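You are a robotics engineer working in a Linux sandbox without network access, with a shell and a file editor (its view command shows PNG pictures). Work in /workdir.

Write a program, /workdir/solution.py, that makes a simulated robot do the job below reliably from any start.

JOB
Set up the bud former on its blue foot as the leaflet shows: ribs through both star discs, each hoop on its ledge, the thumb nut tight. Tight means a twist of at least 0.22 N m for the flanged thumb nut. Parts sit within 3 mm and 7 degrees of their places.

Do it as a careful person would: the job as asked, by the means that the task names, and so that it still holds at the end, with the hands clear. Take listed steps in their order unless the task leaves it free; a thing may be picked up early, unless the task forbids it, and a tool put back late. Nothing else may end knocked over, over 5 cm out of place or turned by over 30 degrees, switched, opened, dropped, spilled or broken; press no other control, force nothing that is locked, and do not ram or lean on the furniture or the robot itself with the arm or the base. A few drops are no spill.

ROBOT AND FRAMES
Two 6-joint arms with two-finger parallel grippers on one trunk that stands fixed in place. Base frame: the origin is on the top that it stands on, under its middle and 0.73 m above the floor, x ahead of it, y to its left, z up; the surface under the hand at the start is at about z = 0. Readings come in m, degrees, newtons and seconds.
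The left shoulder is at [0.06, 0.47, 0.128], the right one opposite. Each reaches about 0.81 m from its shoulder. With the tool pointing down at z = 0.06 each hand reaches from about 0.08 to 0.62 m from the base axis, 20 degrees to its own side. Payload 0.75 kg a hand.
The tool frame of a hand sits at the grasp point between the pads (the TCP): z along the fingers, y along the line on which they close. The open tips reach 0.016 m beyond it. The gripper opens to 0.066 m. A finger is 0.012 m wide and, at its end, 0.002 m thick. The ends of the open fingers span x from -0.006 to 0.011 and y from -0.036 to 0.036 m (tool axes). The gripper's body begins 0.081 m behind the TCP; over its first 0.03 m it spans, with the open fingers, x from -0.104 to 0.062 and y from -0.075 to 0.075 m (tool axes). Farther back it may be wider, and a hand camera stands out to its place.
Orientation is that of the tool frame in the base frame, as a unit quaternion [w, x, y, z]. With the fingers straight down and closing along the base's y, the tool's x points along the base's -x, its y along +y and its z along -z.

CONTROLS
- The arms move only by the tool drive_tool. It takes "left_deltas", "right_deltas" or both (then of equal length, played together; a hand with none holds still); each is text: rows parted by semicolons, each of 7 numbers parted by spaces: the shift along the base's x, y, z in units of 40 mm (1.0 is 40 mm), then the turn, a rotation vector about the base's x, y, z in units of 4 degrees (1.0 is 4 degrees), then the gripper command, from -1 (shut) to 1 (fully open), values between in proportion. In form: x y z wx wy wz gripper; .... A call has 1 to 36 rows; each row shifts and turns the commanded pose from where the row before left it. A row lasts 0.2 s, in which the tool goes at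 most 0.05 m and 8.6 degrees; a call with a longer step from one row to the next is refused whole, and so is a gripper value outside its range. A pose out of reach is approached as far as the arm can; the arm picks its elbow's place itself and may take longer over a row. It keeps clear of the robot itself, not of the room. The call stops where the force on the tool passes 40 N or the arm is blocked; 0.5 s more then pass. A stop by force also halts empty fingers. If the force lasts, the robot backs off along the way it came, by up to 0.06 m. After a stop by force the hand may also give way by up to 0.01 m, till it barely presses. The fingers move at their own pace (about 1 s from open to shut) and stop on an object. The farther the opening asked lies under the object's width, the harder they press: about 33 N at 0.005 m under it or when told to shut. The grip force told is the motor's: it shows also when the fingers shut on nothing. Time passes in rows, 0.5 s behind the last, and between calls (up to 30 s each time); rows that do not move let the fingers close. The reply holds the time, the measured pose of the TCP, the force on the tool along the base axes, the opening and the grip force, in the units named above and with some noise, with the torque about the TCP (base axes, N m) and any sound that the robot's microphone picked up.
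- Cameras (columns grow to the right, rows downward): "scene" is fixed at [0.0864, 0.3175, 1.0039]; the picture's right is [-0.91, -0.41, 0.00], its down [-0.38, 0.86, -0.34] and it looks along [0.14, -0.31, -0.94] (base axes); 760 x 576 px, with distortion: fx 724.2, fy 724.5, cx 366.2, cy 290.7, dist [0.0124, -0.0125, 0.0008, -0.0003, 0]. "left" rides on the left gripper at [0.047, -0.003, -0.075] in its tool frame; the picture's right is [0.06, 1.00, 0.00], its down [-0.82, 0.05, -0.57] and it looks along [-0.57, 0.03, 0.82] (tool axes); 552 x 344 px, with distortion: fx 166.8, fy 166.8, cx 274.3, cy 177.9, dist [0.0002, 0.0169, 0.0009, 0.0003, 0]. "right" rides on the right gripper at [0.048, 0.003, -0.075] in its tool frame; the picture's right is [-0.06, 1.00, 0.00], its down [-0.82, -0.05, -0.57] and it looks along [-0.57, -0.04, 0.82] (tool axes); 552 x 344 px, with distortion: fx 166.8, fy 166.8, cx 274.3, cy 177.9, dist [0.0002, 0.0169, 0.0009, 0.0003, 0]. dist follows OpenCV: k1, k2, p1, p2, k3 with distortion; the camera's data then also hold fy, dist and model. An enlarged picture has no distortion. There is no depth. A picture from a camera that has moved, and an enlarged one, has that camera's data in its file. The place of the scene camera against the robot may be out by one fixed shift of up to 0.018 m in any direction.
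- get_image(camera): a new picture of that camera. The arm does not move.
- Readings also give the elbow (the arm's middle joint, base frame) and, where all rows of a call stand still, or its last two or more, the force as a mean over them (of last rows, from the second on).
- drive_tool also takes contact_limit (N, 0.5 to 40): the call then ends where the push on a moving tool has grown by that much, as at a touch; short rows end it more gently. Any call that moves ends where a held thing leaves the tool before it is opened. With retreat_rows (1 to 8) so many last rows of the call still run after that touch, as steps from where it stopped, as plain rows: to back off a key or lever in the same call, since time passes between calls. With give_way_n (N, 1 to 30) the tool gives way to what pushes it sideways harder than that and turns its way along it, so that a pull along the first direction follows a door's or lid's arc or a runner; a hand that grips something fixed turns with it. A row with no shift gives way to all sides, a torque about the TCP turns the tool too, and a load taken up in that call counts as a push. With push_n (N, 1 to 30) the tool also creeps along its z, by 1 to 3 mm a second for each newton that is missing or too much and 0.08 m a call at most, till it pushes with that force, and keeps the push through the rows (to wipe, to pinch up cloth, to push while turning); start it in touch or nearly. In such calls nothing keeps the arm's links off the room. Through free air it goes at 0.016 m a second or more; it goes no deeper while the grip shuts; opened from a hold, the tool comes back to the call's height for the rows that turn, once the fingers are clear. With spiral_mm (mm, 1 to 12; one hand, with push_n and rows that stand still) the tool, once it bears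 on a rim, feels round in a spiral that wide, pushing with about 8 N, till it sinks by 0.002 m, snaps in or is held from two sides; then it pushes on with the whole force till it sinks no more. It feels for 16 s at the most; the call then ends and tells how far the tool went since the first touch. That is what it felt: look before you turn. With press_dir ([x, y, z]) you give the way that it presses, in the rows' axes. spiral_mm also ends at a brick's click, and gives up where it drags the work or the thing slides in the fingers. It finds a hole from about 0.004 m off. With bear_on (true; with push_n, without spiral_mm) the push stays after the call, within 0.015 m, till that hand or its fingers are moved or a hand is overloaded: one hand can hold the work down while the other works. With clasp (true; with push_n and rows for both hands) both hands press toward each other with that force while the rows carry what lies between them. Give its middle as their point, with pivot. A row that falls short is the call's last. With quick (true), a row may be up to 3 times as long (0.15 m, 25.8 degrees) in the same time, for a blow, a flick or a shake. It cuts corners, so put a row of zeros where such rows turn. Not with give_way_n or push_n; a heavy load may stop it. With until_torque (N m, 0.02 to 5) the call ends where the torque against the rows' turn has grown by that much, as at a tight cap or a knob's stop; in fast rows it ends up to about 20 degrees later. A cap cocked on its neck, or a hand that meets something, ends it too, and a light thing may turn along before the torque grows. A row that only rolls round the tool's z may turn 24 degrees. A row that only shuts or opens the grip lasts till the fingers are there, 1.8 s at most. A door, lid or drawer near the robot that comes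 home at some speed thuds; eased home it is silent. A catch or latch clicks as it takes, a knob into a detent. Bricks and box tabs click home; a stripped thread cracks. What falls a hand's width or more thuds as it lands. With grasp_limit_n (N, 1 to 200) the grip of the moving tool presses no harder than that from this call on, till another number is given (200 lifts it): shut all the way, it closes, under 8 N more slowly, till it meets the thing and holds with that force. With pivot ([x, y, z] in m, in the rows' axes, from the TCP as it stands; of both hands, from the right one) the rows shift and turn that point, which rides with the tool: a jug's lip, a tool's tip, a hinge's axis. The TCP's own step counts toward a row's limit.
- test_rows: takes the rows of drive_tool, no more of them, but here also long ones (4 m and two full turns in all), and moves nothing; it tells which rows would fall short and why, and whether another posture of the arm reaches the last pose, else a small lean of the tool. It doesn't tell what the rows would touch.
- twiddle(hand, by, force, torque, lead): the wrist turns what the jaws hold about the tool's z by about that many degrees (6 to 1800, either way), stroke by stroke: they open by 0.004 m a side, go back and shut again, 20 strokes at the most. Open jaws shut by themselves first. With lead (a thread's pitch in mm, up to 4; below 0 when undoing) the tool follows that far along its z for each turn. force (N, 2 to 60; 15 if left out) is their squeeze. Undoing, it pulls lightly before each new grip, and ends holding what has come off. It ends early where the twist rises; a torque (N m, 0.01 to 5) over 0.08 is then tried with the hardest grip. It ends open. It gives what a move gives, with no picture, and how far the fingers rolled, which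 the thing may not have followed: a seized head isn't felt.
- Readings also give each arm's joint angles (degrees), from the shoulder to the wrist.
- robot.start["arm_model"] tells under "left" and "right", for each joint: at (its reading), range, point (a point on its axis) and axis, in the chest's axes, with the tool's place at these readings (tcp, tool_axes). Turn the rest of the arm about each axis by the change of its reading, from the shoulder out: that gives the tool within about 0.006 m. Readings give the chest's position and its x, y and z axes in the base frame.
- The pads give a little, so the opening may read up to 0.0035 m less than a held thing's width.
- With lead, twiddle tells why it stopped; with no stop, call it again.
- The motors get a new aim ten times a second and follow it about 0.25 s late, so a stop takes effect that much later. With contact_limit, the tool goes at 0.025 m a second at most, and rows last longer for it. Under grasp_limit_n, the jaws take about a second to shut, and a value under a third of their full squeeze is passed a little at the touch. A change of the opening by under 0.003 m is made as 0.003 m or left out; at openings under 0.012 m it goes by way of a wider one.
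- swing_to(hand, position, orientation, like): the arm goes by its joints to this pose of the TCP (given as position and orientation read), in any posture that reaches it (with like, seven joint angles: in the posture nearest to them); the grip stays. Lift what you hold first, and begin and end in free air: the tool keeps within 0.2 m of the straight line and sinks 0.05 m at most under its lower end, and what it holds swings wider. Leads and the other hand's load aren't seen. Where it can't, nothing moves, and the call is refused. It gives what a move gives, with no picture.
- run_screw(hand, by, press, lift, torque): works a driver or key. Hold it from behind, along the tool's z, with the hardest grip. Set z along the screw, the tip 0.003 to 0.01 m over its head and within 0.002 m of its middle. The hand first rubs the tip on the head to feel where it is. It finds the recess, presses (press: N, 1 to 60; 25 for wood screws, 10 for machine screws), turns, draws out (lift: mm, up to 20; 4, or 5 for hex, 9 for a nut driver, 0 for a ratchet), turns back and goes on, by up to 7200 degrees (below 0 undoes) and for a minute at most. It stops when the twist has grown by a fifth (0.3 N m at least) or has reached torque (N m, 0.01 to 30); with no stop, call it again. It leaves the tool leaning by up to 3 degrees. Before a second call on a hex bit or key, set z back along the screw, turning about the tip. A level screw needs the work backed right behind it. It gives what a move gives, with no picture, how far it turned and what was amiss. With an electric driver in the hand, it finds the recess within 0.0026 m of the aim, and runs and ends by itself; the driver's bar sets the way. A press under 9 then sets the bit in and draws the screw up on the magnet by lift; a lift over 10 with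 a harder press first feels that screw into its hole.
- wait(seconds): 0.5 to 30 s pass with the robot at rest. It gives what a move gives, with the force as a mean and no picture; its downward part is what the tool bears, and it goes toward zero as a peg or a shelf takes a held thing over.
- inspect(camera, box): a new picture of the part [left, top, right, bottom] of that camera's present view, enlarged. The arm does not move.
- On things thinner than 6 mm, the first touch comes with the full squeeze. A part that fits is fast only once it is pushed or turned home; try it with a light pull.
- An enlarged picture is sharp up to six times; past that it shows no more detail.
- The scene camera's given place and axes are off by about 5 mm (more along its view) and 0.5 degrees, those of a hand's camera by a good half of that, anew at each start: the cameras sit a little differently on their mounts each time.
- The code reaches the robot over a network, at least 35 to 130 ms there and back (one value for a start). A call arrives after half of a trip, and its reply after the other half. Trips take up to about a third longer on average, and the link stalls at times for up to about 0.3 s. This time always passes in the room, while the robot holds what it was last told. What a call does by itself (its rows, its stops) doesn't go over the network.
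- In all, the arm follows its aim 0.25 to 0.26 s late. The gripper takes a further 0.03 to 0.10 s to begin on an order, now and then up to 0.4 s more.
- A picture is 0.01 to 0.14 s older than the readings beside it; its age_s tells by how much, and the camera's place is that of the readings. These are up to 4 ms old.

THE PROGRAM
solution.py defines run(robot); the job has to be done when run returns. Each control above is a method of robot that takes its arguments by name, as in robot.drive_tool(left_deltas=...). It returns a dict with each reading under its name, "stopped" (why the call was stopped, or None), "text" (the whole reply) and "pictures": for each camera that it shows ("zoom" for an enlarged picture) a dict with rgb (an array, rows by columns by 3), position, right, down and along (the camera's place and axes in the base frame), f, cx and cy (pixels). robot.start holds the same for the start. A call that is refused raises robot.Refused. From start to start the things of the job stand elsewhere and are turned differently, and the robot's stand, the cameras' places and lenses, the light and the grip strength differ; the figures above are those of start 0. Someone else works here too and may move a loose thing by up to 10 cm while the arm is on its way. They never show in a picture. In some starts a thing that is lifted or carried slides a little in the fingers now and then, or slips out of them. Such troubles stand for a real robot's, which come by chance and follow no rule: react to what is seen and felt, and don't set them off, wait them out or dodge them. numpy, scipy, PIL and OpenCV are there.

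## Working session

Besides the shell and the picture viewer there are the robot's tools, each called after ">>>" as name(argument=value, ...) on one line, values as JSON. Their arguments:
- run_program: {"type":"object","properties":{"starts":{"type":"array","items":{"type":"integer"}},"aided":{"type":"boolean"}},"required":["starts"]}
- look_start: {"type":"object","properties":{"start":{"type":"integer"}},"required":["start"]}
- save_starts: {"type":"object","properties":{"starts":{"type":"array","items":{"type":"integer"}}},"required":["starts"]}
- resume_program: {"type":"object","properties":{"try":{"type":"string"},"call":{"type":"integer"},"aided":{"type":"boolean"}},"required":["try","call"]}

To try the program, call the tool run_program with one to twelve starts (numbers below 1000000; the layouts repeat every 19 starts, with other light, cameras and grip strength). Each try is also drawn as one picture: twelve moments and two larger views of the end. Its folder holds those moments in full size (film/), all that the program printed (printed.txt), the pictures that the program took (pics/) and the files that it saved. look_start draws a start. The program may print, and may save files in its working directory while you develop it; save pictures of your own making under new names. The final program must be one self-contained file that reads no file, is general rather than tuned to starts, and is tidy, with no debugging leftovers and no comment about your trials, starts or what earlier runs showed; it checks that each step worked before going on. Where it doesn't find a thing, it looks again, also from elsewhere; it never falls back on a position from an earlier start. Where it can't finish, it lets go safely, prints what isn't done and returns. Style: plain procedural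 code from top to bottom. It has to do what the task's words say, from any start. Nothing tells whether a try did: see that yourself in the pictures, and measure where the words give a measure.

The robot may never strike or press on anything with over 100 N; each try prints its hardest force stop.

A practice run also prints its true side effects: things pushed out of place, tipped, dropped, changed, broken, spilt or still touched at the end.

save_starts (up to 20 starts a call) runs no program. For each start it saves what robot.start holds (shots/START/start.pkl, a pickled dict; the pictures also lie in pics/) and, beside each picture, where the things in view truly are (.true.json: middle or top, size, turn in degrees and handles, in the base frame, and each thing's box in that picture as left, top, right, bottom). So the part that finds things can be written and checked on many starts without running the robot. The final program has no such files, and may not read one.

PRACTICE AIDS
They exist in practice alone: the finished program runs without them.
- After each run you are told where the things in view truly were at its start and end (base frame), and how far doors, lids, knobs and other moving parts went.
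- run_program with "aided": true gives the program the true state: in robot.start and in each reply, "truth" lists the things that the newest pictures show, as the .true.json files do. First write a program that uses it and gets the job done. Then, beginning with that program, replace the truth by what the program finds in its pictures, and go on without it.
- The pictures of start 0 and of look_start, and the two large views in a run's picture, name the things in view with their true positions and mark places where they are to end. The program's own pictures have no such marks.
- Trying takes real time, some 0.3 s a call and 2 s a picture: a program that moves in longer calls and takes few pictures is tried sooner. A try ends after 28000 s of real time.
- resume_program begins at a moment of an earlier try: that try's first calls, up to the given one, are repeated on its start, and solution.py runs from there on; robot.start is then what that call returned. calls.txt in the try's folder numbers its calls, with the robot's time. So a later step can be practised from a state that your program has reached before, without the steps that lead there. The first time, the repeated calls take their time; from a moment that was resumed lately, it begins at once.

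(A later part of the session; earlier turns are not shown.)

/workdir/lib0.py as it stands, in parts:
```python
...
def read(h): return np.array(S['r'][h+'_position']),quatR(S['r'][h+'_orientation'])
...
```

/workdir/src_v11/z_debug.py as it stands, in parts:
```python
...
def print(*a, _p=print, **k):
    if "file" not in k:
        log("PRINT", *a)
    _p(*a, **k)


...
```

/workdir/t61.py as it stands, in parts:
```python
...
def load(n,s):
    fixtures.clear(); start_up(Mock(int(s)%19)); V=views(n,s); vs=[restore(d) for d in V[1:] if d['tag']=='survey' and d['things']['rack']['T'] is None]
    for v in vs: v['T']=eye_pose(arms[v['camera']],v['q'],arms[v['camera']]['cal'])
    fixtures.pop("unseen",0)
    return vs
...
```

```bash
cd /workdir && cat src/h_plan.py src/j_set.py
```

```text
# ---------------------------------------------------------------- choosing a hand and a grasp

HANDOVER_COST = 12


def jaws_for(width):
    return min(width + (10 if width < 10 else 14), FULL_OPENING)


def seats(name):
    """The poses that a part may take next in the former, in the foot's frame, each with a cost."""
    kind = things[name]["kind"]
    height = pose((0, 0, SEAT_HEIGHTS[kind]))
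    if kind in HOOPS:
        return [(0, height @ spin(a + 22.5)) for a in range(0, 360, 45)]
    if kind != "rib":
        return [(0, height @ S) for S in KINDS[kind]["turns"] if S[2, 2] > 0]
    # The far sockets are filled first, since the hands cannot reach them over other ribs.
    used = [azimuth(t["seat"][:3, 0]) for t in things.values() if t["kind"] == "rib" and t["seat"] is not None]
    free = [height @ spin(a) for a in range(0, 360, 45) if all(abs(wrap(a - b)) > 20 for b in used)]
    farthest = max(on_foot(S)[0, 0] for S in free)
    delay = 20 if farthest > 0.5 else 5
    return [(delay * (on_foot(S)[0, 0] < farthest - 0.2), S) for S in free if used or on_foot(S)[0, 0] == farthest]


def rib_pose(seat, out, side, up=20, lean=0, yaw=0):
    """A rib off its seat: outward, sideways and upward, leaning out and turned about its inner edge."""
    return on_foot(seat) @ pose((20 + out, side, up + 20), (0, lean, 0)) @ spin(yaw) @ pose((-20, 0, -20))


def hoop_pose(kind, T, angle):
    """A hoop held at one side may droop. Moved on this arc about its far side at T, that side comes to rest there."""
    return T @ pose(2 * KINDS[kind]["radius"] * (heading(angle) - X)[[2, 0, 1]] + 1.5 * Y)


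def undrooped(kind, T):
    """A hoop that lies aslant is taken as if it were level and had drooped about the place where it is held."""
    if kind not in HOOPS:
        return T
    wire = pose(KINDS[kind]["radius"] * Y)
    return T @ wire @ pose(turn=-azimuth(T[2, 2:0:-1]) * X) @ inv(wire)


def way_in(kind, seat, drop, yaw=0):
    """Poses of a part on its way to its seat, or to where it is let go to slide down the rest of the way."""
    if kind == "rib":
        return [rib_pose(seat, 34, 0, 20, 4), rib_pose(seat, 22, -yaw / 5, 20, 4, yaw), rib_pose(seat, 0, 0), on_foot(seat)]
    if kind in HOOPS:
        angles = np.linspace(60, np.degrees(np.arcsin(max(drop, 4) / (2 * KINDS[kind]["radius"]))), 7)
        return [pose(15 * Z) @ hoop_pose(kind, on_foot(seat), 60)] + [hoop_pose(kind, on_foot(seat), a) for a in angles]
    return [pose((0, 0, z)) @ on_foot(seat) for z in np.linspace(ROD_TOP + 14 - seat[2, 3], drop, 5)]


def way_out(kind, T):
    """Poses of a part that is lifted from where it rests."""
    if kind in HOOPS:
        return [hoop_pose(kind, T, a) for a in (10, 20, 30, 40)] + [pose(z * Z) @ hoop_pose(kind, T, 40) for z in (20, 45)]
    return [pose(32 * Z) @ T]


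def reach_lane(hand, P, width):
    """Poses of the tool with the jaws' opening, in to a grasp or back from it."""
    return [(backed(arms[hand], P, far), jaws_for(width)) for far in (0, 50, 25, 12)]


def lane_strain(hand, lane):
    arm, total, first = arms[hand], 0, None
    for T, _ in lane:
        q = joints_to(arm, T)
        first = q if first is None else first
        total = max(total, strain(arm, q) if np.abs(q - first).max() < 60 else np.inf)
        if total == np.inf:
            break
    return total


def crowding(groups, cloud, needed=1):
    """What the lack of room costs for these groups of solids; endless where one of them touches the cloud."""
    least = 40
    for group in groups:
        least = min(least, clearance(group, cloud))
        if least < needed:
            return np.inf
    return 4 * np.exp(-least / 3)


def best_lane(hand, options, cloud):
    """The cheapest of the (cost, lane, result) options, with the arm's strain and the lack of room counted in.

    A part never sits in the fingers quite as planned, so a hand that already holds one makes do with less.
    """
    arm, best = arms[hand], (np.inf, None)
    for cost, lane, result in sorted(((c + lane_strain(hand, lane), lane, result) for c, lane, result in options), key=cheapness):
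        if cost >= best[0]:
            break
        groups = (solids(arm, joints_to(arm, T), gape) for T, gape in lane)
        best = min(best, (cost + crowding(groups, cloud, -1.5 if arm["load"] else 1), result), key=cheapness)
    return best


def best_pick(hand, name, G, width, cloud):
    """The cost of picking up the part with a grasp, and the best of its own turns: in sight, and a hoop by its top."""
    kind, T, options = things[name]["kind"], things[name]["T"], []
    eyes = np.array([(T @ S @ G @ pose(-18 * Z) @ arms[hand]["mount"])[:3, 3] for S in KINDS[kind]["turns"]])
    for S, blind in zip(KINDS[kind]["turns"], hidden(eyes, apply(T, body_of(name)["middle"]), bodies([name]))):
        P = undrooped(kind, T @ S)
        cost = 20 * (norm(T[2, :2]) - (T @ S)[2, 1]) if name in HOOPS else 4 * blind
        options.append((cost, reach_lane(hand, P @ G, width) + [(W @ G, width) for W in way_out(kind, P)[::-2]], S))
    return best_lane(hand, options, cloud)


def best_place(hand, name, G, width, cloud):
    """The cost of setting the part with a grasp, its seat, how far above that to let it go, and how to turn a rib."""
    kind, options = things[name]["kind"], []
    manners = {"rib": [(0, 10), (0, -10)], "nut": [(0, 0)]}.get(kind, [(drop, 0) for drop in (0, 8, 16, 24, 32, 44)])
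    for cost, seat in seats(name):
        for drop, yaw in manners:
            way = [(eased(arms[hand], T @ G, 0 if k else 4), width) for k, T in enumerate(way_in(kind, seat, drop, yaw))]
            if lane_strain(hand, way[:1]) == np.inf:
                break
            options.append((cost + (drop / 16) ** 2, reach_lane(hand, way[-1][0], width) + way, (seat, drop, yaw)))
    return best_lane(hand, options, cloud)


def placings(hand, name):
    """The part's grasps, each with its cost for setting the part with this hand; high where it cannot."""
    cloud = obstacles(hand, [name], False)
    return [(cost + min(best_place(hand, name, G, width, cloud)[0], 30 + chance.uniform(0, 5)), width, G)
            for cost, width, G in KINDS[things[name]["kind"]]["grasps"]]


def meeting_place(giver, name, first, second):
    """The cost and pose of the part in the air, where the giver and the other hand can both have their (grasp, width)."""
    hands = {giver: first, other(giver): second}
    across = unit(hands["right"][0][:3, 2] - hands["left"][0][:3, 2] + 1e-3)
    align = pose(turn=unit(np.cross(across, Y) + 1e-6) * np.degrees(np.arccos(across @ Y))) @ pose(-body_of(name)["middle"])
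    options = []
    for _ in range(400):
        T = pose(chance.uniform((170, -200, 200), (400, 250, 330)), chance.normal(0, 20, 3)) @ pose(turn=chance.uniform(0, 360) * Y) @ align
        options.append((sum(lane_strain(hand, reach_lane(hand, T @ G, width)[:2]) for hand, (G, width) in hands.items()), T))
    cloud = obstacles(giver, [name], False)
    for cost, T in sorted(options, key=cheapness):
        both = [solids(arms[hand], joints_to(arms[hand], T @ G), width) for hand, (G, width) in hands.items()]
        if cost < np.inf and clearance([*both[0], *both[1], (body_of(name), T)], cloud) > 30:
            return cost, T
    return np.inf, None


def opened_hand(P, width):
    """The hand's solids at a grasp and on the way to it."""
    return [hand_solids(P @ pose(-far * Z), jaws_for(width)) for far in (0, 25, 50, 12)]


def plan_handover(giver, name, G, width, takes):
    """The cost of passing a part held by a grasp to the other hand, where they meet, and which of the takes it uses."""
    aloft, options, best = pose((0, 0, 1000)), [], (np.inf, None)
    cloud = np.vstack([apply(T, body["skin"]) for group in opened_hand(aloft @ G, width)[:2] for body, T in group])
    for cost, take_width, take in sorted(takes, key=cheapness):
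        for S in KINDS[things[name]["kind"]]["turns"] if len(options) < 12 else ():
            tight = 3 * crowding(opened_hand(aloft @ S @ take, take_width), cloud)
            options += [(cost + tight, S, take, take_width)] if tight < 4 else []
    for cost, S, take, take_width in sorted(options, key=cheapness):
        if cost + 1 < best[0]:
            meeting, T = meeting_place(giver, name, (G, width), (S @ take, take_width))
            best = min(best, (cost + meeting, (T, S, take, take_width)), key=cheapness)
    return best


def plan_pick(name, whim):
    """Which hand takes the part and how, if any can. After a mishap, whim brings other choices into play."""
    grasps = sorted(((c + chance.uniform(0, whim), w, G) for c, w, G in KINDS[things[name]["kind"]]["grasps"]), key=cheapness)
    clouds, picks, best = {hand: obstacles(hand, [name], False) for hand in arms}, [], (np.inf, None)
    for (cost, width, G), hand in product(grasps, arms):
        picking, turn = best_pick(hand, name, G, width, clouds[hand]) if cost < best[0] else (np.inf, None)
        if cost + picking < best[0]:
            picks.append((cost + picking, (hand, name, turn, G, width)))
            best = min(best, (cost + picking + best_place(hand, name, G, width, clouds[hand])[0], picks[-1][1]), key=cheapness)
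    takes = {hand: placings(other(hand), name) for hand in arms} if best[0] > HANDOVER_COST + 3 else {}
    for cost, (hand, _, turn, G, width) in sorted(picks, key=cheapness) if takes else ():
        if cost + HANDOVER_COST + min(takes[hand], key=cheapness)[0] + 1 < best[0]:
            cost += HANDOVER_COST + plan_handover(hand, name, G, width, takes[hand])[0]
            best = min(best, (cost, (hand, name, turn, G, width)), key=cheapness)
    log("PLAN", name, best[0], best[1] and (best[1][0], best[1][4], round(180 - tilt_of(best[1][3])), best[1][3][:3, 3]))
    return best[1]


def plan_drag(hand, name):
    """The cost of drawing a part toward more room with the shut fingertips on its middle, and the tool's way."""
    body, T, cloud, options = body_of(name), things[name]["T"], obstacles(hand, [name], False), []
    spot, skin = apply(T, body["middle"]), apply(T, body["skin"])
    spot[2] = skin[norm(skin[:, :2] - spot[:2]) < 12, 2].max(initial=max(skin[:, 2].min(), 0) + 2)
    starts = [pose(spot) @ spin(a) @ grasp((0, 0, 0), chance.uniform(0, 55), 16, b) for a, b in chance.uniform(0, 360, (900, 2))]
    starts = [A for A in starts if best_lane(hand, [(0, reach_lane(hand, A, -6), True)], cloud)[1]][:40]
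    for way, far in product(map(heading, range(0, 360, 15)), (30, 60, 90)):
        if clearance([(body, pose(d * way + 4 * Z) @ T) for d in range(15, far + 1, 15)], cloud) > -1:
            cost = max(130 - norm(cloud - spot - far * way).min(), 0) / 8 + chance.uniform(0, 1)
            for A in starts:
                B = pose((far + KINDS[things[name]["kind"]].get("radius", 0)) * way) @ A
                options.append((cost, [(T, 0) for T in np.linspace(A, B, 5)] + reach_lane(hand, B, -6), (hand, A, B)))
    return best_lane(hand, options, cloud)


# ---------------------------------------------------------------- setting parts

NUT_PITCH = 1.25
ROLL = np.eye(6)[5]


def post_observer(hand, seat, yaw):
    """A hand's camera sees its rib only edge on, so bring the other hand to where it sees most of it from the side."""
    eye, S, name = other(hand), on_foot(seat), arms[hand]["load"]
    arm, target, best = arms[eye], apply(S, (30, 0, 50)), (0, None)
    work = [b for T in way_in("rib", seat, 0, yaw) for b in solids(arms[hand], joints_to(arms[hand], T @ inv(arms[hand]["hold"])), 16)]
    cloud = np.vstack([obstacles(eye, (), False)] + [apply(T, body["skin"]) for body, T in work])
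    for turn, tilt in product(range(-90, 91, 15), (50, 65, 80)):
        q = joints_to(arm, gazing(arm, target, 300, turn, tilt))
        if strain(arm, q) < 3 and room(eye, q, cloud) > 30:
            view = dict(state["lenses"][eye], T=eye_pose(arm, q, arm["cal"]))
            points, _ = seen_edges(view, [(body_of(name), S @ pose((0, 0, 14)))], bodies([name]) + work[8:12])
            best = min(best, (-(points[:, 2] < 90).sum() * (0.3 + abs(unit(target - view["T"][:3, 3]) @ S[:3, 1])), q), key=cheapness)
    log("observer", best[0])
    if best[1] is not None:
        travel(eye, best[1])
        state["observer"] = eye


def land_part(hand, T, within, back, point=(0, 0, 0)):
    grasp_pose = inv(arms[hand]["hold"])
    land(hand, T @ grasp_pose, within, T @ pose(back) @ grasp_pose, apply(arms[hand]["hold"], point))


def sway_about(hand, T, sway):
    """Circle the held part twice about the pose T, by shifts and turns in its own axes."""
    arm, t = arms[hand], np.linspace(0, 4 * np.pi, 21)
    swing = np.stack([np.cos(t), np.sin(t), 0 * t, np.sin(t / 2), 0 * t, np.sin(t / 2)], 1) * sway
    swing *= np.clip(4 - np.abs(2 * t / np.pi - 4), 0, 1)[:, None]
    tools = [T @ pose(s[:3], s[3:]) @ inv(arm["hold"]) for s in swing]
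    follow(hand, [joints_now(hand)] + [joints_to(arm, eased(arm, P, 1.5)) for P in tools], False)


def feed(hand, goal, sway):
    """Push the held part down to the goal. Where it catches, sway it ever wider under a light push."""
    size, last, caught = 0.4, np.inf, np.inf
    for _ in range(40):
        left = part_pose(hand)[2, 3] - goal[2, 3]
        log("feed", left, gap(part_pose(hand), goal), np.array(state["readings"][hand + "_contact_force"]))
        if left < 2:
            return
        if last - left > 1.5:
            carry(hand, [pose(max(left - 8, -3) * Z) @ goal], 3)
        elif size < 4.5 or caught - left > 4:
            size, caught = 1.2 if caught - left > 4 else size + 0.8, left
            log("sway", size)
            sway_about(hand, pose((left - 8) * Z) @ goal, size * sway)
        else:
            break
        last = left
    raise Trouble(f"the {arms[hand]['load']} does not go on")


def at_height(seat, z):
    return on_foot(pose((z - seat[2, 3]) * Z) @ seat)


def thread_on(hand, seat, drop):
    """Put the held part over the rod's tip and on down to just above its seat. The nut stays on the tip."""
    name = arms[hand]["load"]
    lowest = seat[2, 3] + max(drop, 2 if name == "nut" else 12)
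    entry = max(SQUARE_TOP - 10, lowest)
    sight_foot(hand, rod(20, 90, ROD_TOP))
    land_part(hand, at_height(seat, ROD_TOP + 4), 1.5, 9 * Z)
    feed(hand, at_height(seat, entry), np.array([1, 1, 0, 0, 0, 1.2 if "disc" in name else 0]))
    for z in np.linspace(entry, lowest, int((entry - lowest + 10) / 20) + 1)[1:]:
        carry(hand, [at_height(seat, z)], 3)
        log("down", gap(part_pose(hand), at_height(seat, z)))
        if part_pose(hand)[2, 3] - z > 11:
            break
    check_hold(hand)


def lay_hoop(hand, seat, drop):
    """Lower the held hoop over the ribs, its far side first."""
    name = arms[hand]["load"]
    sight_foot(hand, rod(50, 90, ROD_TOP))
    carry(hand, way_in(name, seat, drop)[1:4], 4)
    sight_foot(hand, rod(60, 70, ROD_TOP))
    land_part(hand, way_in(name, seat, drop)[3], 1.2, (0, -6, 7), KINDS[name]["radius"] * Y)
    carry(hand, way_in(name, seat, drop)[4:], 3)
    log("laid", gap(part_pose(hand), way_in(name, seat, drop)[-1]), opening_now(hand), np.array(state["readings"][hand + "_contact_force"]))
    keep("laid", picture("scene", [things["foot"]["T"][:3, 3] + 80 * Z], 130))


def rib_offset(hand, seat, point):
    return apply(inv(on_foot(seat)) @ part_pose(hand), point) - point


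def enter_slot(hand, seat, disc, view, yaw):
    """Lead the rib's inner edge into a disc's slot: one corner first, swept across the slot's mouth."""
    radius, D = KINDS[disc]["body"]["corners"][:, 0].max(), things[disc]["T"]
    T, share = sight(view, disc, [D @ spin(a) for a in range(-4, 5)], 1, (0.3, 0.3, 0.3, 0.2, 0.2, 1))
    middle = np.radians(gap(D, T)[5]) * radius if share > 0.6 and len(pending("rib")) == 8 else 0
    edge = np.array([20, 0, SEAT_HEIGHTS[disc] - PLATE_TOP - 16])
    mouth, way = radius - 20 - 0.07 * (edge[2] - 20), np.sign(yaw)
    for side in middle + np.array([0, 1.5, -1.5, 3, -3]):
        sweep = [rib_pose(seat, mouth + out, side + way * across, 20, 4, yaw) for out, across in ((4, -2), (-1.5, -2), (-4.5, 3))]
        land_part(hand, sweep[0], (2, 1, 3), 9 * X, edge)
        carry(hand, sweep[1:] + [rib_pose(seat, mouth - 7, side, 20, 4)], 1)
        check_hold(hand)
        log("entered", disc, side, way, radius - 20 - rib_offset(hand, seat, edge)[0])
        if rib_offset(hand, seat, edge)[0] < radius - 23:
            return
        carry(hand, [rib_pose(seat, mouth + 8, side, 20, 4)], 3)
    raise Trouble(f"the rib does not go into the {disc}")


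def enter_socket(hand, seat):
    """Set the rib's tab down, each time where the socket is likeliest to be after the misses so far, till it sinks in."""
    grid = np.mgrid[-4:4.1:0.2, -3:3.1:0.2].reshape(2, -1).T
    odds, drift = np.exp(-0.5 * ((grid / (1.3, 0.9)) ** 2).sum(1)), np.zeros(2)
    for hop in range(12):
        out, side = max(grid, key=lambda g: odds @ np.exp(-norm(grid - g) ** 2)) - drift
        carry(hand, [rib_pose(seat, out, side, 16), rib_pose(seat, out, side, 3)], 2)
        if hop % 2 and rib_offset(hand, seat, TAB)[2] > 8:
            sway_about(hand, rib_pose(seat, out, side, 4), np.array([1.5, 1.5, 0, 0, 0, 0]))
        check_hold(hand)
        at = rib_offset(hand, seat, TAB)
        log("hop", hop, out, side, at)
        if norm(at[:2]) > 8:
            break
        if at[2] < 8:
            carry(hand, [rib_pose(seat, *at[:2], -1)], 2)
            return
        drift += (at[:2] - (out, side) - drift) / 2
        odds *= 1 - 0.8 * np.exp(-0.5 * (norm(grid - at[:2]) / 0.5) ** 2)
        carry(hand, [rib_pose(seat, *at[:2], 19)], 3)
    raise Trouble("the rib does not go into its socket")


def slot_in(hand, seat, yaw):
    """Slide the held rib sideways into both discs' slots, and then down into its socket."""
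    sight_foot(hand, rod(50, 14, 120))
    check_hold(hand)
    view = picture(hand, apply(on_foot(seat), block(0, 45, -25, 25, 36, 104)), 5)
    enter_slot(hand, seat, "wide disc", view, yaw)
    enter_slot(hand, seat, "narrow disc", view, yaw / 2)
    carry(hand, [rib_pose(seat, 1, 0)], 2)
    check_hold(hand)
    enter_socket(hand, seat)


def confirm(hand, name, seat):
    """Look for a part that was let go on the former: on its seat, or stuck on the way there."""
    thing, top = things[name], 4 if name in HOOPS else 25 if name in RIBS else ROD_TOP + 1 - seat[2, 3]
    for poses in [seat], [seat] + [pose(z * Z) @ seat for z in np.arange(-8 * (name == "nut"), top, 4)]:
        frame = rod(60, 50, ROD_TOP) if name in RIBS + HOOPS else rod(15, seat[2, 3] - 10, poses[-1][2, 3] + 40)
        thing["T"] = on_foot(seat) if len(poses) == 1 else None
        views = [sight_foot(hand, frame, False)] + side_views(name, on_foot(seat))
        T, share = sight_in_all(views, name, [on_foot(P) for P in poses], 4, (2, 2, 3, 2, 2, 3))
        off = gap(on_foot(seat), T)
        log("SET", name, share, off)
        if share > 0.55 and norm(off[:2]) < 4.5 and off[2] < (6 if name in HOOPS else 3.5) and norm(off[3:5]) < 3.5:
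            thing["seat"] = seat
            return
    if share > 0.55 and name not in HOOPS:
        thing["T"] = T


def set_part(hand, seat, drop, yaw):
    """Set the held part and check it. One that slips from the fingers on the way may still have slid into its place."""
    arm, name = arms[hand], arms[hand]["load"]
    log("PLACE", name, hand, "drop", drop, azimuth(on_foot(seat)[:3, 0]))
    state["last set"] = name, seat
    park(other(hand))
    travel(hand, joints_to(arm, eased(arm, way_in(things[name]["kind"], seat, 0)[0] @ inv(arm["hold"]), 4)))
    try:
        if name in RIBS:
            post_observer(hand, seat, yaw)
            slot_in(hand, seat, yaw)
        else:
            check_hold(hand)
            (lay_hoop if name in HOOPS else thread_on)(hand, seat, drop)
    except Trouble as trouble:
        log("TROUBLE", trouble)
        if holding(hand):
            raise
    let_go(hand)
    lose(name)
    confirm(hand, name, seat)
    state["observer"] = None
    if things[name]["seat"] is None:
        raise Trouble(f"the {name} is not in its place")


def over_nut(hand, place, twist, back=0):
    """The tool's pose in which the wrist's twist alone turns the nut: upright, or as nearly so as the arm reaches."""
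    arm, knob = arms[hand], place + 13 * Z
    for lean in np.arange(0, 8, 0.5):
        T = pose(knob) @ spin(azimuth(knob - arm["shoulder"])) @ pose(turn=(0, 180 - lean - back / 2, 0)) @ pose((0, 0, -10 - back))
        if joints_to(arm, T)[2] > 18:
            break
    return T @ spin(twist)


def twist_now(hand):
    """The torque with which the thing in the fingers resists being screwed on."""
    return -np.array(state["readings"][hand + "_torque"]) @ tool_pose(hand)[:3, 2]


def wring(hand):
    """Turn the nut on degree by degree, so that the fingers keep their hold, to well over the twist asked for. Returns it."""
    q, twists = joints_now(hand), [0, 0]
    for more in range(1, 10):
        drive(hand, [q + lag(q, ROLL) + more * ROLL] * 3)
        twists.append(twist_now(hand))
        if min(twists[-2:]) > 0.32:
            break
    log("twists", np.array(twists))
    return sorted(twists)[-2]


def screw_on(hand, place):
    """Turn the nut by three quarters of a turn, or till it bears and then a little more. Returns the twist reached."""
    end = joints_to(arms[hand], over_nut(hand, place - 0.75 * NUT_PITCH * Z, 135))
    for _ in range(30):
        path = np.linspace(joints_now(hand), end, int(abs(end[5] - joints_now(hand)[5]) / 2.6) + 1)
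        if len(path) < 3:
            break
        try:
            drive(hand, [q + lag(q, ROLL) for q in path[1:37]], until_torque=0.12)
            log("turned", twist_now(hand), joints_now(hand) - path[:37][-1])
            if twist_now(hand) < 0.15:
                continue
        except Trouble as trouble:
            log("STOP", trouble, twist_now(hand))
            # The drive is also stopped where the nut begins to bear.
            if not holding(hand):
                raise
        twist = wring(hand)
        if twist > 0.2:
            return twist
    return 0


def tighten():
    """Screw the nut down stroke by stroke, till it lies on the ribs and holds a twist well over the one asked for."""
    nut, hand = things["nut"], nearest_hand(things["foot"]["T"][:3, 3])
    arm, height, twist = arms[hand], nut["seat"][2, 3], 0
    arm["width"] = 29
    park(other(hand))
    set_jaws(hand, jaws_for(29))
    travel(hand, joints_to(arm, over_nut(hand, on_foot(nut["seat"])[:3, 3], -135, 28)))
    for _ in range(24):
        seat, nut["seat"] = nut["seat"], None
        view = sight_foot(hand, rod(45, 110, 185), False)
        poses = [at_height(seat, z) @ spin(a) for z in np.arange(RIB_TOP, ROD_TOP, 3) for a in (0, 10, 20)]
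        T, share = sight(view, "nut", poses, 3, (1, 1, 2, 1, 1, 5))
        log("NUT", share, gap(things["foot"]["T"], T))
        if share < 0.45:
            lose("nut")
            raise Trouble("the nut is not on the rod")
        before, height = height, np.clip(apply(inv(things["foot"]["T"]), T[:3, 3])[2], RIB_TOP, SEAT_HEIGHTS["nut"])
        nut["seat"] = pose((height - seat[2, 3]) * Z) @ seat
        if twist > 0.28 and min(before, height) < RIB_TOP + 3:
            return
        place = np.r_[T[:2, 3], on_foot(nut["seat"])[2, 3]]
        land(hand, over_nut(hand, place, -135), (1.5, 2, 2.5), over_nut(hand, place, -135, 12), PADS[:3, 3])
        set_jaws(hand, 0)
        if not holding(hand):
            raise Trouble("the fingers missed the nut")
        twist = screw_on(hand, place)
        follow(hand, [joints_now(hand)] * 2, False)
        set_jaws(hand, jaws_for(29))
        follow(hand, list(np.linspace(joints_now(hand), joints_to(arm, over_nut(hand, place, -135)), 36)), False)
        glide(hand, over_nut(hand, place, -135, 20), 4, False)
    raise Trouble("the nut does not come tight")
```

```bash
cd /workdir && python3 - <<'E'
import json,glob,numpy as np
np.set_printoptions(precision=3,suppress=True,linewidth=200)
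fs=sorted(glob.glob('runs/039_start184/pics/*.json'))
print(open(fs[-1]).read()[:900])
for f in fs:
    d=json.load(open(f))
    print(f.split('/')[-1], d.get('camera'), np.array(d['position']), np.array(d['along']), np.array(d['right']), round(d['f']))
E
```

```text
{"position": [0.2454, -0.1111, 0.1704], "right": [-0.918, -0.2125, 0.3347], "down": [0.1667, 0.5588, 0.8124], "along": [-0.3596, 0.8017, -0.4775], "f": 752.2, "cx": 472.3, "cy": 680.7, "age_s": 0.1}
000_left.json None [0.267 0.273 0.322] [ 0.568  0.039 -0.822] [-0.058  0.998  0.007] 167
000_right.json None [ 0.305 -0.024  0.292] [ 0.571 -0.039 -0.82 ] [ 0.059  0.998 -0.006] 167
000_scene.json None [-0.347 -0.568  1.039] [ 0.486  0.444 -0.753] [ 0.675 -0.738  0.   ] 791
008_zoom.json None [ 0.473 -0.42   0.413] [ 0.733  0.031 -0.679] [0.001 0.999 0.047] 442
009_zoom.json None [ 0.473 -0.42   0.413] [ 0.733  0.031 -0.679] [0.001 0.999 0.047] 1001
012_zoom.json None [ 0.468 -0.38   0.411] [ 0.672  0.306 -0.674] [-0.358  0.931  0.066] 442
013_zoom.json None [ 0.468 -0.38   0.411] [ 0.671  0.306 -0.675] [-0.358  0.931  0.066] 752
015_zoom.json None [ 0.464 -0.367  0.412] [ 0.634  0.399 -0.662] [-0.445  0.889  0.11 ] 442
016_zoom.json None [ 0.464 -0.367  0.412] [ 0.634  0.399 -0.662] [-0.445  0.889  0.11 ] 447
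018_zoom.json None [ 0.459 -0.361  0.419] [ 0.646  0.411 -0.643] [-0.457  0.883  0.106] 436
019_zoom.json None [ 0.459 -0.361  0.419] [ 0.646  0.411 -0.643] [-0.457  0.883  0.106] 624
022_zoom.json None [ 0.445 -0.336  0.428] [ 0.669  0.404 -0.624] [-0.463  0.883  0.074] 436
023_zoom.json None [ 0.445 -0.336  0.428] [ 0.669  0.404 -0.624] [-0.463  0.883  0.074] 612
025_zoom.json None [ 0.429 -0.295  0.428] [ 0.698  0.348 -0.626] [-0.4    0.914  0.063] 436
026_zoom.json None [ 0.429 -0.295  0.429] [ 0.698  0.348 -0.626] [-0.4    0.914  0.063] 559
028_zoom.json None [ 0.422 -0.282  0.432] [ 0.708  0.355 -0.61 ] [-0.385  0.919  0.089] 436
029_zoom.json None [ 0.422 -0.282  0.432] [ 0.708  0.355 -0.61 ] [-0.385  0.919  0.089] 571
032_zoom.json None [ 0.409 -0.258  0.434] [ 0.69   0.425 -0.586] [-0.498  0.866  0.043] 436
033_zoom.json None [ 0.409 -0.258  0.434] [ 0.69   0.425 -0.586] [-0.498  0.866  0.043] 657
035_zoom.json None [ 0.402 -0.243  0.434] [ 0.685  0.442 -0.578] [-0.52   0.854  0.036] 436
036_zoom.json None [ 0.402 -0.243  0.434] [ 0.686  0.442 -0.578] [-0.52   0.853  0.036] 674
039_zoom.json None [ 0.371 -0.208  0.435] [ 0.635  0.488 -0.599] [-0.591  0.806  0.03 ] 510
041_zoom.json None [ 0.362 -0.195  0.433] [ 0.621  0.499 -0.605] [-0.612  0.79   0.023] 542
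043_zoom.json None [ 0.354 -0.192  0.439] [ 0.633  0.513 -0.579] [-0.615  0.788  0.026] 474
045_zoom.json None [ 0.358 -0.197  0.439] [ 0.65   0.488 -0.583] [-0.591  0.806  0.017] 573
048_zoom.json None [ 0.351 -0.2    0.446] [ 0.652  0.485 -0.582] [-0.587  0.809  0.018] 397
050_zoom.json None [ 0.34  -0.196  0.449] [ 0.645  0.486 -0.589] [-0.596  0.803  0.011] 284
055_zoom.json None [0.216 0.158 0.395] [ 0.394 -0.712 -0.581] [ 0.864  0.502 -0.029] 444
056_zoom.json None [0.216 0.158 0.395] [ 0.394 -0.712 -0.581] [ 0.864  0.502 -0.029] 392
059_zoom.json None [0.134 0.025 0.268] [ 0.88  -0.245 -0.406] [ 0.247  0.968 -0.05 ] 446
060_zoom.json None [0.134 0.025 0.268] [ 0.88  -0.245 -0.406] [ 0.247  0.968 -0.05 ] 379
063_zoom.json None [0.166 0.08  0.272] [ 0.504 -0.723 -0.472] [0.848 0.308 0.432] 446
064_zoom.json None [0.166 0.08  0.272] [ 0.504 -0.723 -0.472] [0.848 0.308 0.431] 413
066_zoom.json None [0.232 0.133 0.273] [ 0.456 -0.786 -0.417] [ 0.857  0.515 -0.035] 446
068_zoom.json None [0.232 0.133 0.273] [ 0.456 -0.786 -0.417] [ 0.857  0.515 -0.035] 381
070_zoom.json None [0.312 0.114 0.297] [ 0.359 -0.667 -0.653] [ 0.624  0.692 -0.363] 446
071_zoom.json None [0.312 0.114 0.297] [ 0.359 -0.667 -0.653] [ 0.624  0.692 -0.363] 438
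075_zoom.json None [0.374 0.148 0.272] [-0.229 -0.877 -0.422] [ 0.97  -0.241 -0.027] 446
076_zoom.json None [0.374 0.148 0.272] [-0.229 -0.877 -0.422] [ 0.97  -0.241 -0.027] 382
079_zoom.json None [0.249 0.096 0.302] [ 0.009 -0.753 -0.658] [ 0.823 -0.369  0.433] 446
080_zoom.json None [0.249 0.096 0.302] [ 0.009 -0.753 -0.658] [ 0.823 -0.369  0.433] 455
083_zoom.json None [0.115 0.209 0.375] [ 0.173 -0.549 -0.818] [0.958 0.288 0.009] 394
085_zoom.json None [0.263 0.198 0.372] [ 0.384 -0.424 -0.82 ] [0.75  0.661 0.009] 392
088_zoom.json None [0.355 0.228 0.356] [ 0.579 -0.408 -0.706] [ 0.573  0.82  -0.004] 392
090_zoom.json None [0.389 0.368 0.374] [ 0.568 -0.12  -0.814] [0.217 0.976 0.007] 394
093_zoom.json None [0.245 0.377 0.377] [ 0.541 -0.21  -0.814] [0.375 0.927 0.01 ] 393
095_zoom.json None [0.165 0.287 0.373] [ 0.174 -0.193 -0.966] [0.822 0.569 0.035] 393
101_zoom.json None [0.176 0.26  0.374] [ 0.089 -0.56  -0.824] [0.989 0.146 0.007] 394
104_zoom.json None [0.304 0.24  0.373] [ 0.455 -0.352 -0.818] [0.621 0.784 0.007] 393
106_zoom.json None [0.393 0.265 0.356] [ 0.63  -0.327 -0.704] [ 0.458  0.889 -0.003] 392
108_zoom.json None [0.44  0.41  0.373] [ 0.572 -0.037 -0.819] [0.077 0.997 0.009] 394
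111_zoom.json None [0.289 0.414 0.376] [ 0.579 -0.086 -0.811] [0.157 0.988 0.007] 393
113_zoom.json None [0.183 0.398 0.383] [ 0.432 -0.029 -0.901] [0.101 0.995 0.017] 393
117_zoom.json None [ 0.325 -0.218  0.478] [ 0.691  0.493 -0.528] [-0.574  0.819  0.014] 482
119_zoom.json None [ 0.317 -0.207  0.478] [ 0.685  0.517 -0.513] [-0.595  0.803  0.015] 496
121_zoom.json None [ 0.318 -0.2    0.478] [ 0.698  0.529 -0.483] [-0.598  0.802  0.015] 566
123_zoom.json None [ 0.33  -0.203  0.47 ] [ 0.708  0.497 -0.502] [-0.571  0.821  0.006] 526
125_zoom.json None [ 0.329 -0.201  0.466] [ 0.693  0.485 -0.533] [-0.573  0.819  0.   ] 537
127_zoom.json None [ 0.306 -0.19   0.469] [ 0.655  0.507 -0.56 ] [-0.615  0.788 -0.006] 318
131_zoom.json None [0.075 0.16  0.373] [ 0.081 -0.571 -0.817] [0.992 0.129 0.009] 392
134_zoom.json None [0.22  0.154 0.374] [ 0.306 -0.489 -0.817] [0.851 0.525 0.005] 395
136_zoom.json None [0.314 0.192 0.358] [ 0.519 -0.49  -0.701] [ 0.681  0.732 -0.007] 393
138_zoom.json None [0.345 0.327 0.375] [ 0.541 -0.211 -0.814] [0.377 0.926 0.01 ] 393
141_zoom.json None [0.252 0.296 0.382] [ 0.353 -0.247 -0.902] [0.608 0.794 0.02 ] 395
143_zoom.json None [0.086 0.228 0.375] [ 0.081 -0.252 -0.964] [0.982 0.187 0.034] 393
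146_zoom.json None [ 0.301 -0.198  0.478] [ 0.665  0.515 -0.54 ] [-0.613  0.79  -0.001] 506
149_zoom.json None [ 0.294 -0.191  0.478] [ 0.652  0.531 -0.541] [-0.632  0.775  0.001] 566
151_zoom.json None [ 0.291 -0.189  0.478] [ 0.651  0.534 -0.54 ] [-0.634  0.773  0.   ] 494
153_zoom.json None [ 0.294 -0.19   0.477] [ 0.653  0.526 -0.544] [-0.628  0.778 -0.002] 519
155_zoom.json None [ 0.294 -0.19   0.477] [ 0.652  0.528 -0.544] [-0.629  0.777  0.   ] 300
157_zoom.json None [ 0.295 -0.189  0.475] [ 0.65   0.524 -0.549] [-0.628  0.778 -0.   ] 239
161_zoom.json None [ 0.294 -0.19   0.476] [ 0.535  0.639 -0.553] [-0.761  0.648  0.013] 1018
171_zoom.json None [ 0.323 -0.102  0.353] [ 0.021  0.703 -0.711] [-0.941  0.254  0.224] 269
172_zoom.json None [ 0.323 -0.102  0.353] [ 0.021  0.703 -0.711] [-0.941  0.254  0.223] 710
176_zoom.json None [ 0.318 -0.106  0.364] [ 0.038  0.718 -0.695] [-0.945  0.252  0.209] 1004
187_zoom.json None [ 0.313 -0.079  0.326] [-0.138  0.691 -0.71 ] [-0.963  0.074  0.259] 248
188_zoom.json None [ 0.313 -0.079  0.326] [-0.137  0.691 -0.71 ] [-0.963  0.074  0.258] 608
192_zoom.json None [ 0.308 -0.085  0.344] [-0.114  0.715 -0.69 ] [-0.97   0.07   0.232] 1003
199_zoom.json None [ 0.296 -0.086  0.357] [-0.032  0.704 -0.709] [-0.968  0.155  0.198] 273
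200_zoom.json None [ 0.296 -0.086  0.357] [-0.032  0.704 -0.709] [-0.968  0.155  0.198] 677
204_zoom.json None [ 0.289 -0.095  0.378] [-0.011  0.734 -0.679] [-0.973  0.149  0.176] 1004
211_zoom.json None [ 0.287 -0.086  0.365] [-0.012  0.714 -0.701] [-0.966  0.173  0.193] 279
212_zoom.json None [ 0.287 -0.087  0.366] [-0.011  0.714 -0.7  ] [-0.966  0.173  0.192] 687
216_zoom.json None [ 0.283 -0.092  0.379] [ 0.001  0.73  -0.683] [-0.969  0.17   0.181] 1004
223_zoom.json None [ 0.276 -0.092  0.385] [ 0.046  0.726 -0.686] [-0.963  0.214  0.162] 295
224_zoom.json None [ 0.276 -0.093  0.385] [ 0.046  0.726 -0.686] [-0.963  0.214  0.162] 724
228_zoom.json None [ 0.272 -0.097  0.394] [ 0.058  0.737 -0.674] [-0.965  0.214  0.152] 1004
235_zoom.json None [ 0.273 -0.089  0.381] [ 0.031  0.719 -0.694] [-0.965  0.202  0.167] 292
236_zoom.json None [ 0.273 -0.089  0.381] [ 0.031  0.719 -0.694] [-0.965  0.202  0.167] 714
240_zoom.json None [ 0.268 -0.096  0.395] [ 0.047  0.739 -0.672] [-0.968  0.201  0.153] 1004
247_zoom.json None [ 0.269 -0.087  0.381] [ 0.037  0.724 -0.689] [-0.963  0.209  0.168] 294
248_zoom.json None [ 0.269 -0.087  0.382] [ 0.037  0.724 -0.688] [-0.964  0.208  0.168] 709
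252_zoom.json None [ 0.265 -0.092  0.393] [ 0.048  0.736 -0.675] [-0.965  0.209  0.159] 1004
259_zoom.json None [ 0.267 -0.086  0.382] [ 0.039  0.722 -0.691] [-0.962  0.215  0.17 ] 292
260_zoom.json None [ 0.267 -0.086  0.382] [ 0.039  0.722 -0.691] [-0.962  0.215  0.17 ] 709
264_zoom.json None [ 0.264 -0.091  0.392] [ 0.051  0.735 -0.676] [-0.964  0.214  0.16 ] 1004
293_zoom.json None [ 0.245 -0.111  0.17 ] [-0.36   0.802 -0.477] [-0.918 -0.212  0.335] 752
```

```bash
cd /workdir && cat src/z_debug.py && cat exp.py | head -20 && sed -n '/^def grasp/,$p' src/c_parts.py
```

```text
import pickle, time, traceback
np.set_printoptions(precision=2, suppress=True, linewidth=200)
LOG = open("log.txt", "w")
KEPT = [0]
SEEN = set()
T0 = time.time()


def log(*a):
    print("%6.1f %4d" % (state["readings"]["clock"], time.time() - T0), *[round(float(x), 2) if isinstance(x, (float, np.floating)) else x for x in a], file=LOG, flush=True)


def keep(tag, view, **k):
    KEPT[0] += 1
    log("pic", KEPT[0], tag, *[v for n, v in k.items() if isinstance(v, float)], k.get("name", ""))
    d = {n: v for n, v in view.items() if isinstance(n, str) and n not in ("slopes", "fingers", "rgb", "maps")}
    d["png"] = cv2.imencode(".png", view["rgb"])[1]
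    d.update(tag=tag, info=k, things={n: dict(t) for n, t in things.items()}, fixtures={n: f[1] for n, f in fixtures.items()},
             arms={h: dict(a) for h, a in arms.items()}, readings={n: v for n, v in state["readings"].items() if n not in ("pictures", "text", "truth")})
    with open("views.pkl", "ab") as f:
        pickle.dump(d, f)


class Counting:
    def __init__(self, robot, calls=0):
        self._r, self.calls = robot, calls

    def __getattr__(self, name):
        f = getattr(self._r, name)
        if name in ("start", "Refused"):
            return f

        def call(**k):
            self.calls += 1
            r = f(**k)
            if name == "drive_tool":
                t = r["text"].split("\n")[0]
                import re
                key = re.sub(r"[-0-9.]+", "#", t)[:60]
                if key not in SEEN:
                    SEEN.add(key); log("TEXT", r["text"][:400].replace("\n", " | "))
            return r
        return call


def checkpoint(tag):
    import zlib
    log("CHECKPOINT", tag, state["robot"].calls)
    lenses = {c: {k: (np.zeros_like(v) if k == "rgb" else v) for k, v in l.items() if isinstance(k, str) and k not in ("slopes", "maps")} for c, l in state["lenses"].items()}
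    st = {k: v for k, v in state.items() if k not in ("robot", "lenses", "readings")}
    st.update(lenses=lenses, readings={n: v for n, v in state["readings"].items() if n not in ("pictures", "text", "truth")})
    open("state_%d.pkl" % state["robot"].calls, "wb").write(zlib.compress(pickle.dumps(dict(state=st, arms=arms, things=things, fixtures=fixtures, calls=state["robot"].calls))))


_start_up, _survey, _run = start_up, survey, run


def start_up(robot):
    if "RESUME" not in globals():
        return _start_up(Counting(robot))
    import base64, zlib
    ds = [pickle.loads(zlib.decompress(base64.b64decode(r))) for r in RESUME]
    d = min(ds, key=lambda d: abs(d["state"]["readings"]["clock"] - robot.start["clock"]) + 1000 * sum(norm(np.array(d["state"]["readings"][h + "_position"]) - robot.start[h + "_position"]) for h in ("left", "right")))
    state.update(d["state"], robot=Counting(robot, d["calls"])); arms.update(d["arms"]); things.update(d["things"]); fixtures.update(d["fixtures"])
    state.setdefault("observer", None)
    for arm in arms.values():
        arm.setdefault("doubt", AIM_DOUBT); arm.setdefault("width", 66)
    for t in things.values():
        t.setdefault("last", []); t.setdefault("touched", t["seat"] is not None)
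        if t["seat"] is not None and t["kind"] != "nut":
            STEPS.remove(t["kind"])


def survey(mishaps):
    if "RESUME" not in globals():
        _survey(mishaps)
        log("MISSING", missing(things))
        checkpoint("survey")


def print(*a, _p=print, **k):
    if "file" not in k:
        log("PRINT", *a)
    _p(*a, **k)


def run(robot):
    try:
        _run(robot)
    except BaseException:
        log(traceback.format_exc()); print(traceback.format_exc()[-250:])
    log("END")


_play, _follow = play, follow


def play(hand, steps, **options):
    arm = arms[hand]
    arm.setdefault("true", read_pose(hand))
    for s in steps:
        arm["true"] = nudged(arm["true"], s)
    try:
        _play(hand, steps, **options)
    except Trouble:
        arm["true"] = read_pose(hand)
        raise


def follow(hand, path, free=True):
    arm, before = arms[hand], joints_now(hand)
    _follow(hand, path, free)
    if free and np.abs(joints_now(hand) - path[-1]).max() > 2.5:
        log("BIG MISS", joints_now(hand) - path[-1], state["readings"]["text"][:300].replace("\n", " | "))
    with open("moves.pkl", "ab") as f:
        pickle.dump(dict(hand=hand, path=np.array(path), before=before, after=joints_now(hand), true=joints_for(arm, arm["true"]), free=free, load=arm["load"],
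                         clock=state["readings"]["clock"], force=state["readings"][hand + "_contact_force"], torque=state["readings"][hand + "_torque"]), f)


_log, TROUBLES = log, [0]


def log(*a):
    _log(*a)
    if a[0] == "PRINT" and "Mishap" in a[1]:
        TROUBLES[0] += 1
        keep("mishap", picture("scene", [things["foot"]["T"][:3, 3] + 80 * Z], 250))
    if a[0] == "PLACE" and "hoop" in a[1]:
        keep("lifted", picture("scene", [things[a[1]]["T"][:3, 3]], 160))
    if a[0] in ("PLAN", "HANDOVER", "TROUBLE", "refoot") and (TROUBLES[0] > 9 or state["readings"]["clock"] > 2700):
        raise SystemExit("limit")
def grasp(point, lean, depth, flip=0, side=0):
    """The tool's pose on a part: it closes along the part's y on the point, which lies depth beyond the TCP."""
    return pose(point, (side, 0, 0)) @ pose(turn=(0, 180 - lean, 0)) @ spin(flip) @ pose((-2.5, 0, -depth))


def rests(pieces, tip, angles):
    """Poses of a part that lies on the table, tipped over by a turn and with its middle above the origin."""
    corners = apply(pose(turn=tip), np.vstack(pieces))
    low, high = corners.min(0), corners.max(0)
    return [spin(a) @ pose(-np.r_[(low + high)[:2] / 2, low[2]], tip) for a in angles]


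def sleeve_kind(height):
    ends = [SAME, pose((0, 0, height), (0, 180, 0))]
    pieces = [rod(12, 0, height), rod(7.45, -0.1, height + 0.1)]
    return dict(pieces=pieces, turns=[end @ spin(a) for end in ends for a in range(0, 360, 15)],
                rests={height: [SAME], 12: rests(pieces, (0, 90, 0), range(0, 180, 12))},
                grasps=[(0.0, 24, grasp((0, 0, height - 11), lean, 8)) for lean in range(-100, 101, 10)])


def disc_kind(radius):
    """A disc is wider than the jaws, so they pinch two or three of its teeth by the outer corners."""
    grasps = []
    for teeth, overlap in ((2, 3.2), (3, 4.5)):
        x, y, _ = radius * heading(22.5 * teeth - np.degrees(np.arcsin(3.4 / radius)))
        for lean, flip, low, turn in product(range(-10, 51, 10), (0, 180), (-5, -2, 1.5), (0, 45)) if y < 30 else ():
            G = grasp((0, 0, 0), lean, 16, flip)
            pad = apply(G, np.vstack([np.linspace((a, 0, 16), (b, 0, -29.4), 90) for a, b in ((-2.6, -19.5), (7.6, 16.4))]))
            lift = low - pad[:, 2].min()
            front = pad[np.abs(pad[:, 2] + lift - 4) < 4, 0].max()
            cost = abs(lean - 20) / 15 + (low + 5) / 2 + 1.5 * (teeth == 2)
            grasps.append((cost, 2 * y, spin(turn + 22.5 * teeth) @ pose((overlap - x - front, 0, lift)) @ G))
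    return dict(pieces=disc_pieces(radius), turns=[spin(a) for a in range(0, 360, 90)], grasps=grasps,
                square=shape([block(-5.3, 5.3, -5.3, 5.3, 7.8, 8)], 0.5),
                rests={z + 8: [pose((0, 0, z), (0, 0, a)) for a in range(0, 45, 5)] for z in (24, 0)})


def rib_kind():
    """A rib is held by its faces, or by its edges where it lies flat."""
    points = (28, 126), (33, 113), (41, 100), (49, 84), (55, 68), (57, 44)
    grasps = [(abs(lean + 15) / 40 + abs(z - 70) / 80, 6, grasp((r, 0, z), lean, 8, flip))
              for (r, z), lean, flip in product(points, range(-80, 51, 10), (0, 180))]
    grasps += [(5 + abs(lean) / 20, 51.5, pose((45.75, 0, 49), (side, 0, 0)) @ spin(90) @ grasp((0, 0, 0), lean, 14.7, flip))
               for side, lean, flip in product((90, -90), (-15, 0, 15), (0, 180))]
    return dict(pieces=rib_pieces(), turns=[SAME], grasps=grasps,
                rests={6: [T for side in (90, -90) for T in rests(rib_pieces(), (side, 0, 0), range(0, 360, 5))]})


def hoop_kind(radius):
    """A hoop is held by its wire, about which its weight may turn it."""
    grasps = [(abs(lean) / 30 + abs(side + 20) / 20 + depth - 7.5, 4, grasp((0, radius, 0), lean, depth, flip, side))
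              for lean, flip, side, depth in product(range(-30, 31, 15), (0, 180), (0, -15, -24, -33), (7.5, 10, 15.5))]
    drooped = [apply(pose(radius * Y, a * X) @ pose(-radius * Y), rod(radius + 1.6, -1.6, 1.6)) for a in (0, 30, 60)]
    return dict(pieces=hoop_pieces(radius), turns=[spin(a) for a in range(0, 360, 10)], radius=radius,
                grasps=grasps, rests={z: [pose((0, 0, z))] for z in (30, 2)}, carried=shape([np.vstack(drooped)], 10))


def nut_kind():
    """The nut is held by its knob, or by its flange where it has tipped over."""
    pieces = [rod(27, 0, 3.8), rod(15, 3.8, 20, 12), rod(4.5, -0.1, 20.1)]
    grasps = [(abs(lean) / 8, 29, spin(15) @ grasp((0, 0, 13), lean, 10)) for lean in range(-30, 31, 10)]
    grasps += [(5, 54, grasp((0, 0, 2), lean, 9)) for lean in range(105, 256, 15)]
    return dict(pieces=pieces, turns=[spin(a) for a in range(0, 360, 30)], grasps=grasps,
                rests={4: [spin(a) for a in (0, 10, 20)], 20: rests(pieces, (0, 180, 0), [0]),
                       22: rests(pieces, (0, 126.5, 0), range(0, 360, 15))})


def make_kinds():
    """For each kind of part: its shape, the turns that map it onto itself, its ways to rest and to be held."""
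    kinds = {"short sleeve": sleeve_kind(36), "long sleeve": sleeve_kind(52),
             "wide disc": disc_kind(42), "narrow disc": disc_kind(33), "rib": rib_kind(),
             "large hoop": hoop_kind(69.5), "middle hoop": hoop_kind(56.5), "small hoop": hoop_kind(40.5),
             "nut": nut_kind(), "foot": dict(pieces=foot_pieces(), square=shape(foot_pieces()[:1])),
             "rack": dict(pieces=rack_pieces(), rests={18: [spin(a) @ RACK_MIDDLE for a in range(0, 180, 2)]})}
    for kind in kinds.values():
        kind["body"] = shape(kind["pieces"])
        kind["hull"] = shape([np.vstack(kind["pieces"])], 10) if "grasps" in kind else kind["body"]
        kind.setdefault("carried", kind["hull"])
    return kinds


KINDS = make_kinds()
RIBS = [f"rib {k + 1}" for k in range(8)]
HOOPS = ["large hoop", "middle hoop", "small hoop"]
SEAT_HEIGHTS = {"short sleeve": PLATE_TOP, "wide disc": 52, "long sleeve": 60, "narrow disc": 112, "rib": PLATE_TOP,
                "large hoop": 73, "middle hoop": 107, "small hoop": 137.5, "nut": 163.5}
CAGE = shape([np.vstack(around(rib_pieces(), 8)) + PLATE_TOP * Z], 20)
LEAFLET = shape([apply(pose(turn=(0, 30.5, 0)), block(0, 1, -212, 212, 0, 300))], 5)
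```

```bash
cd /workdir && cat > solution.py <<'E'
def run(robot):
    s = robot.start
    for k, v in s.items():
        if k not in ("pictures", "arm_model"):
            print(k, v)
E
```

```text
(no output)
```

>>> save_starts(starts=[184,175])

```text
shots/184: start.pkl, pics/000_scene.true.json, pics/000_right.true.json, pics/000_left.true.json
shots/175: start.pkl, pics/000_scene.true.json, pics/000_right.true.json, pics/000_left.true.json
```

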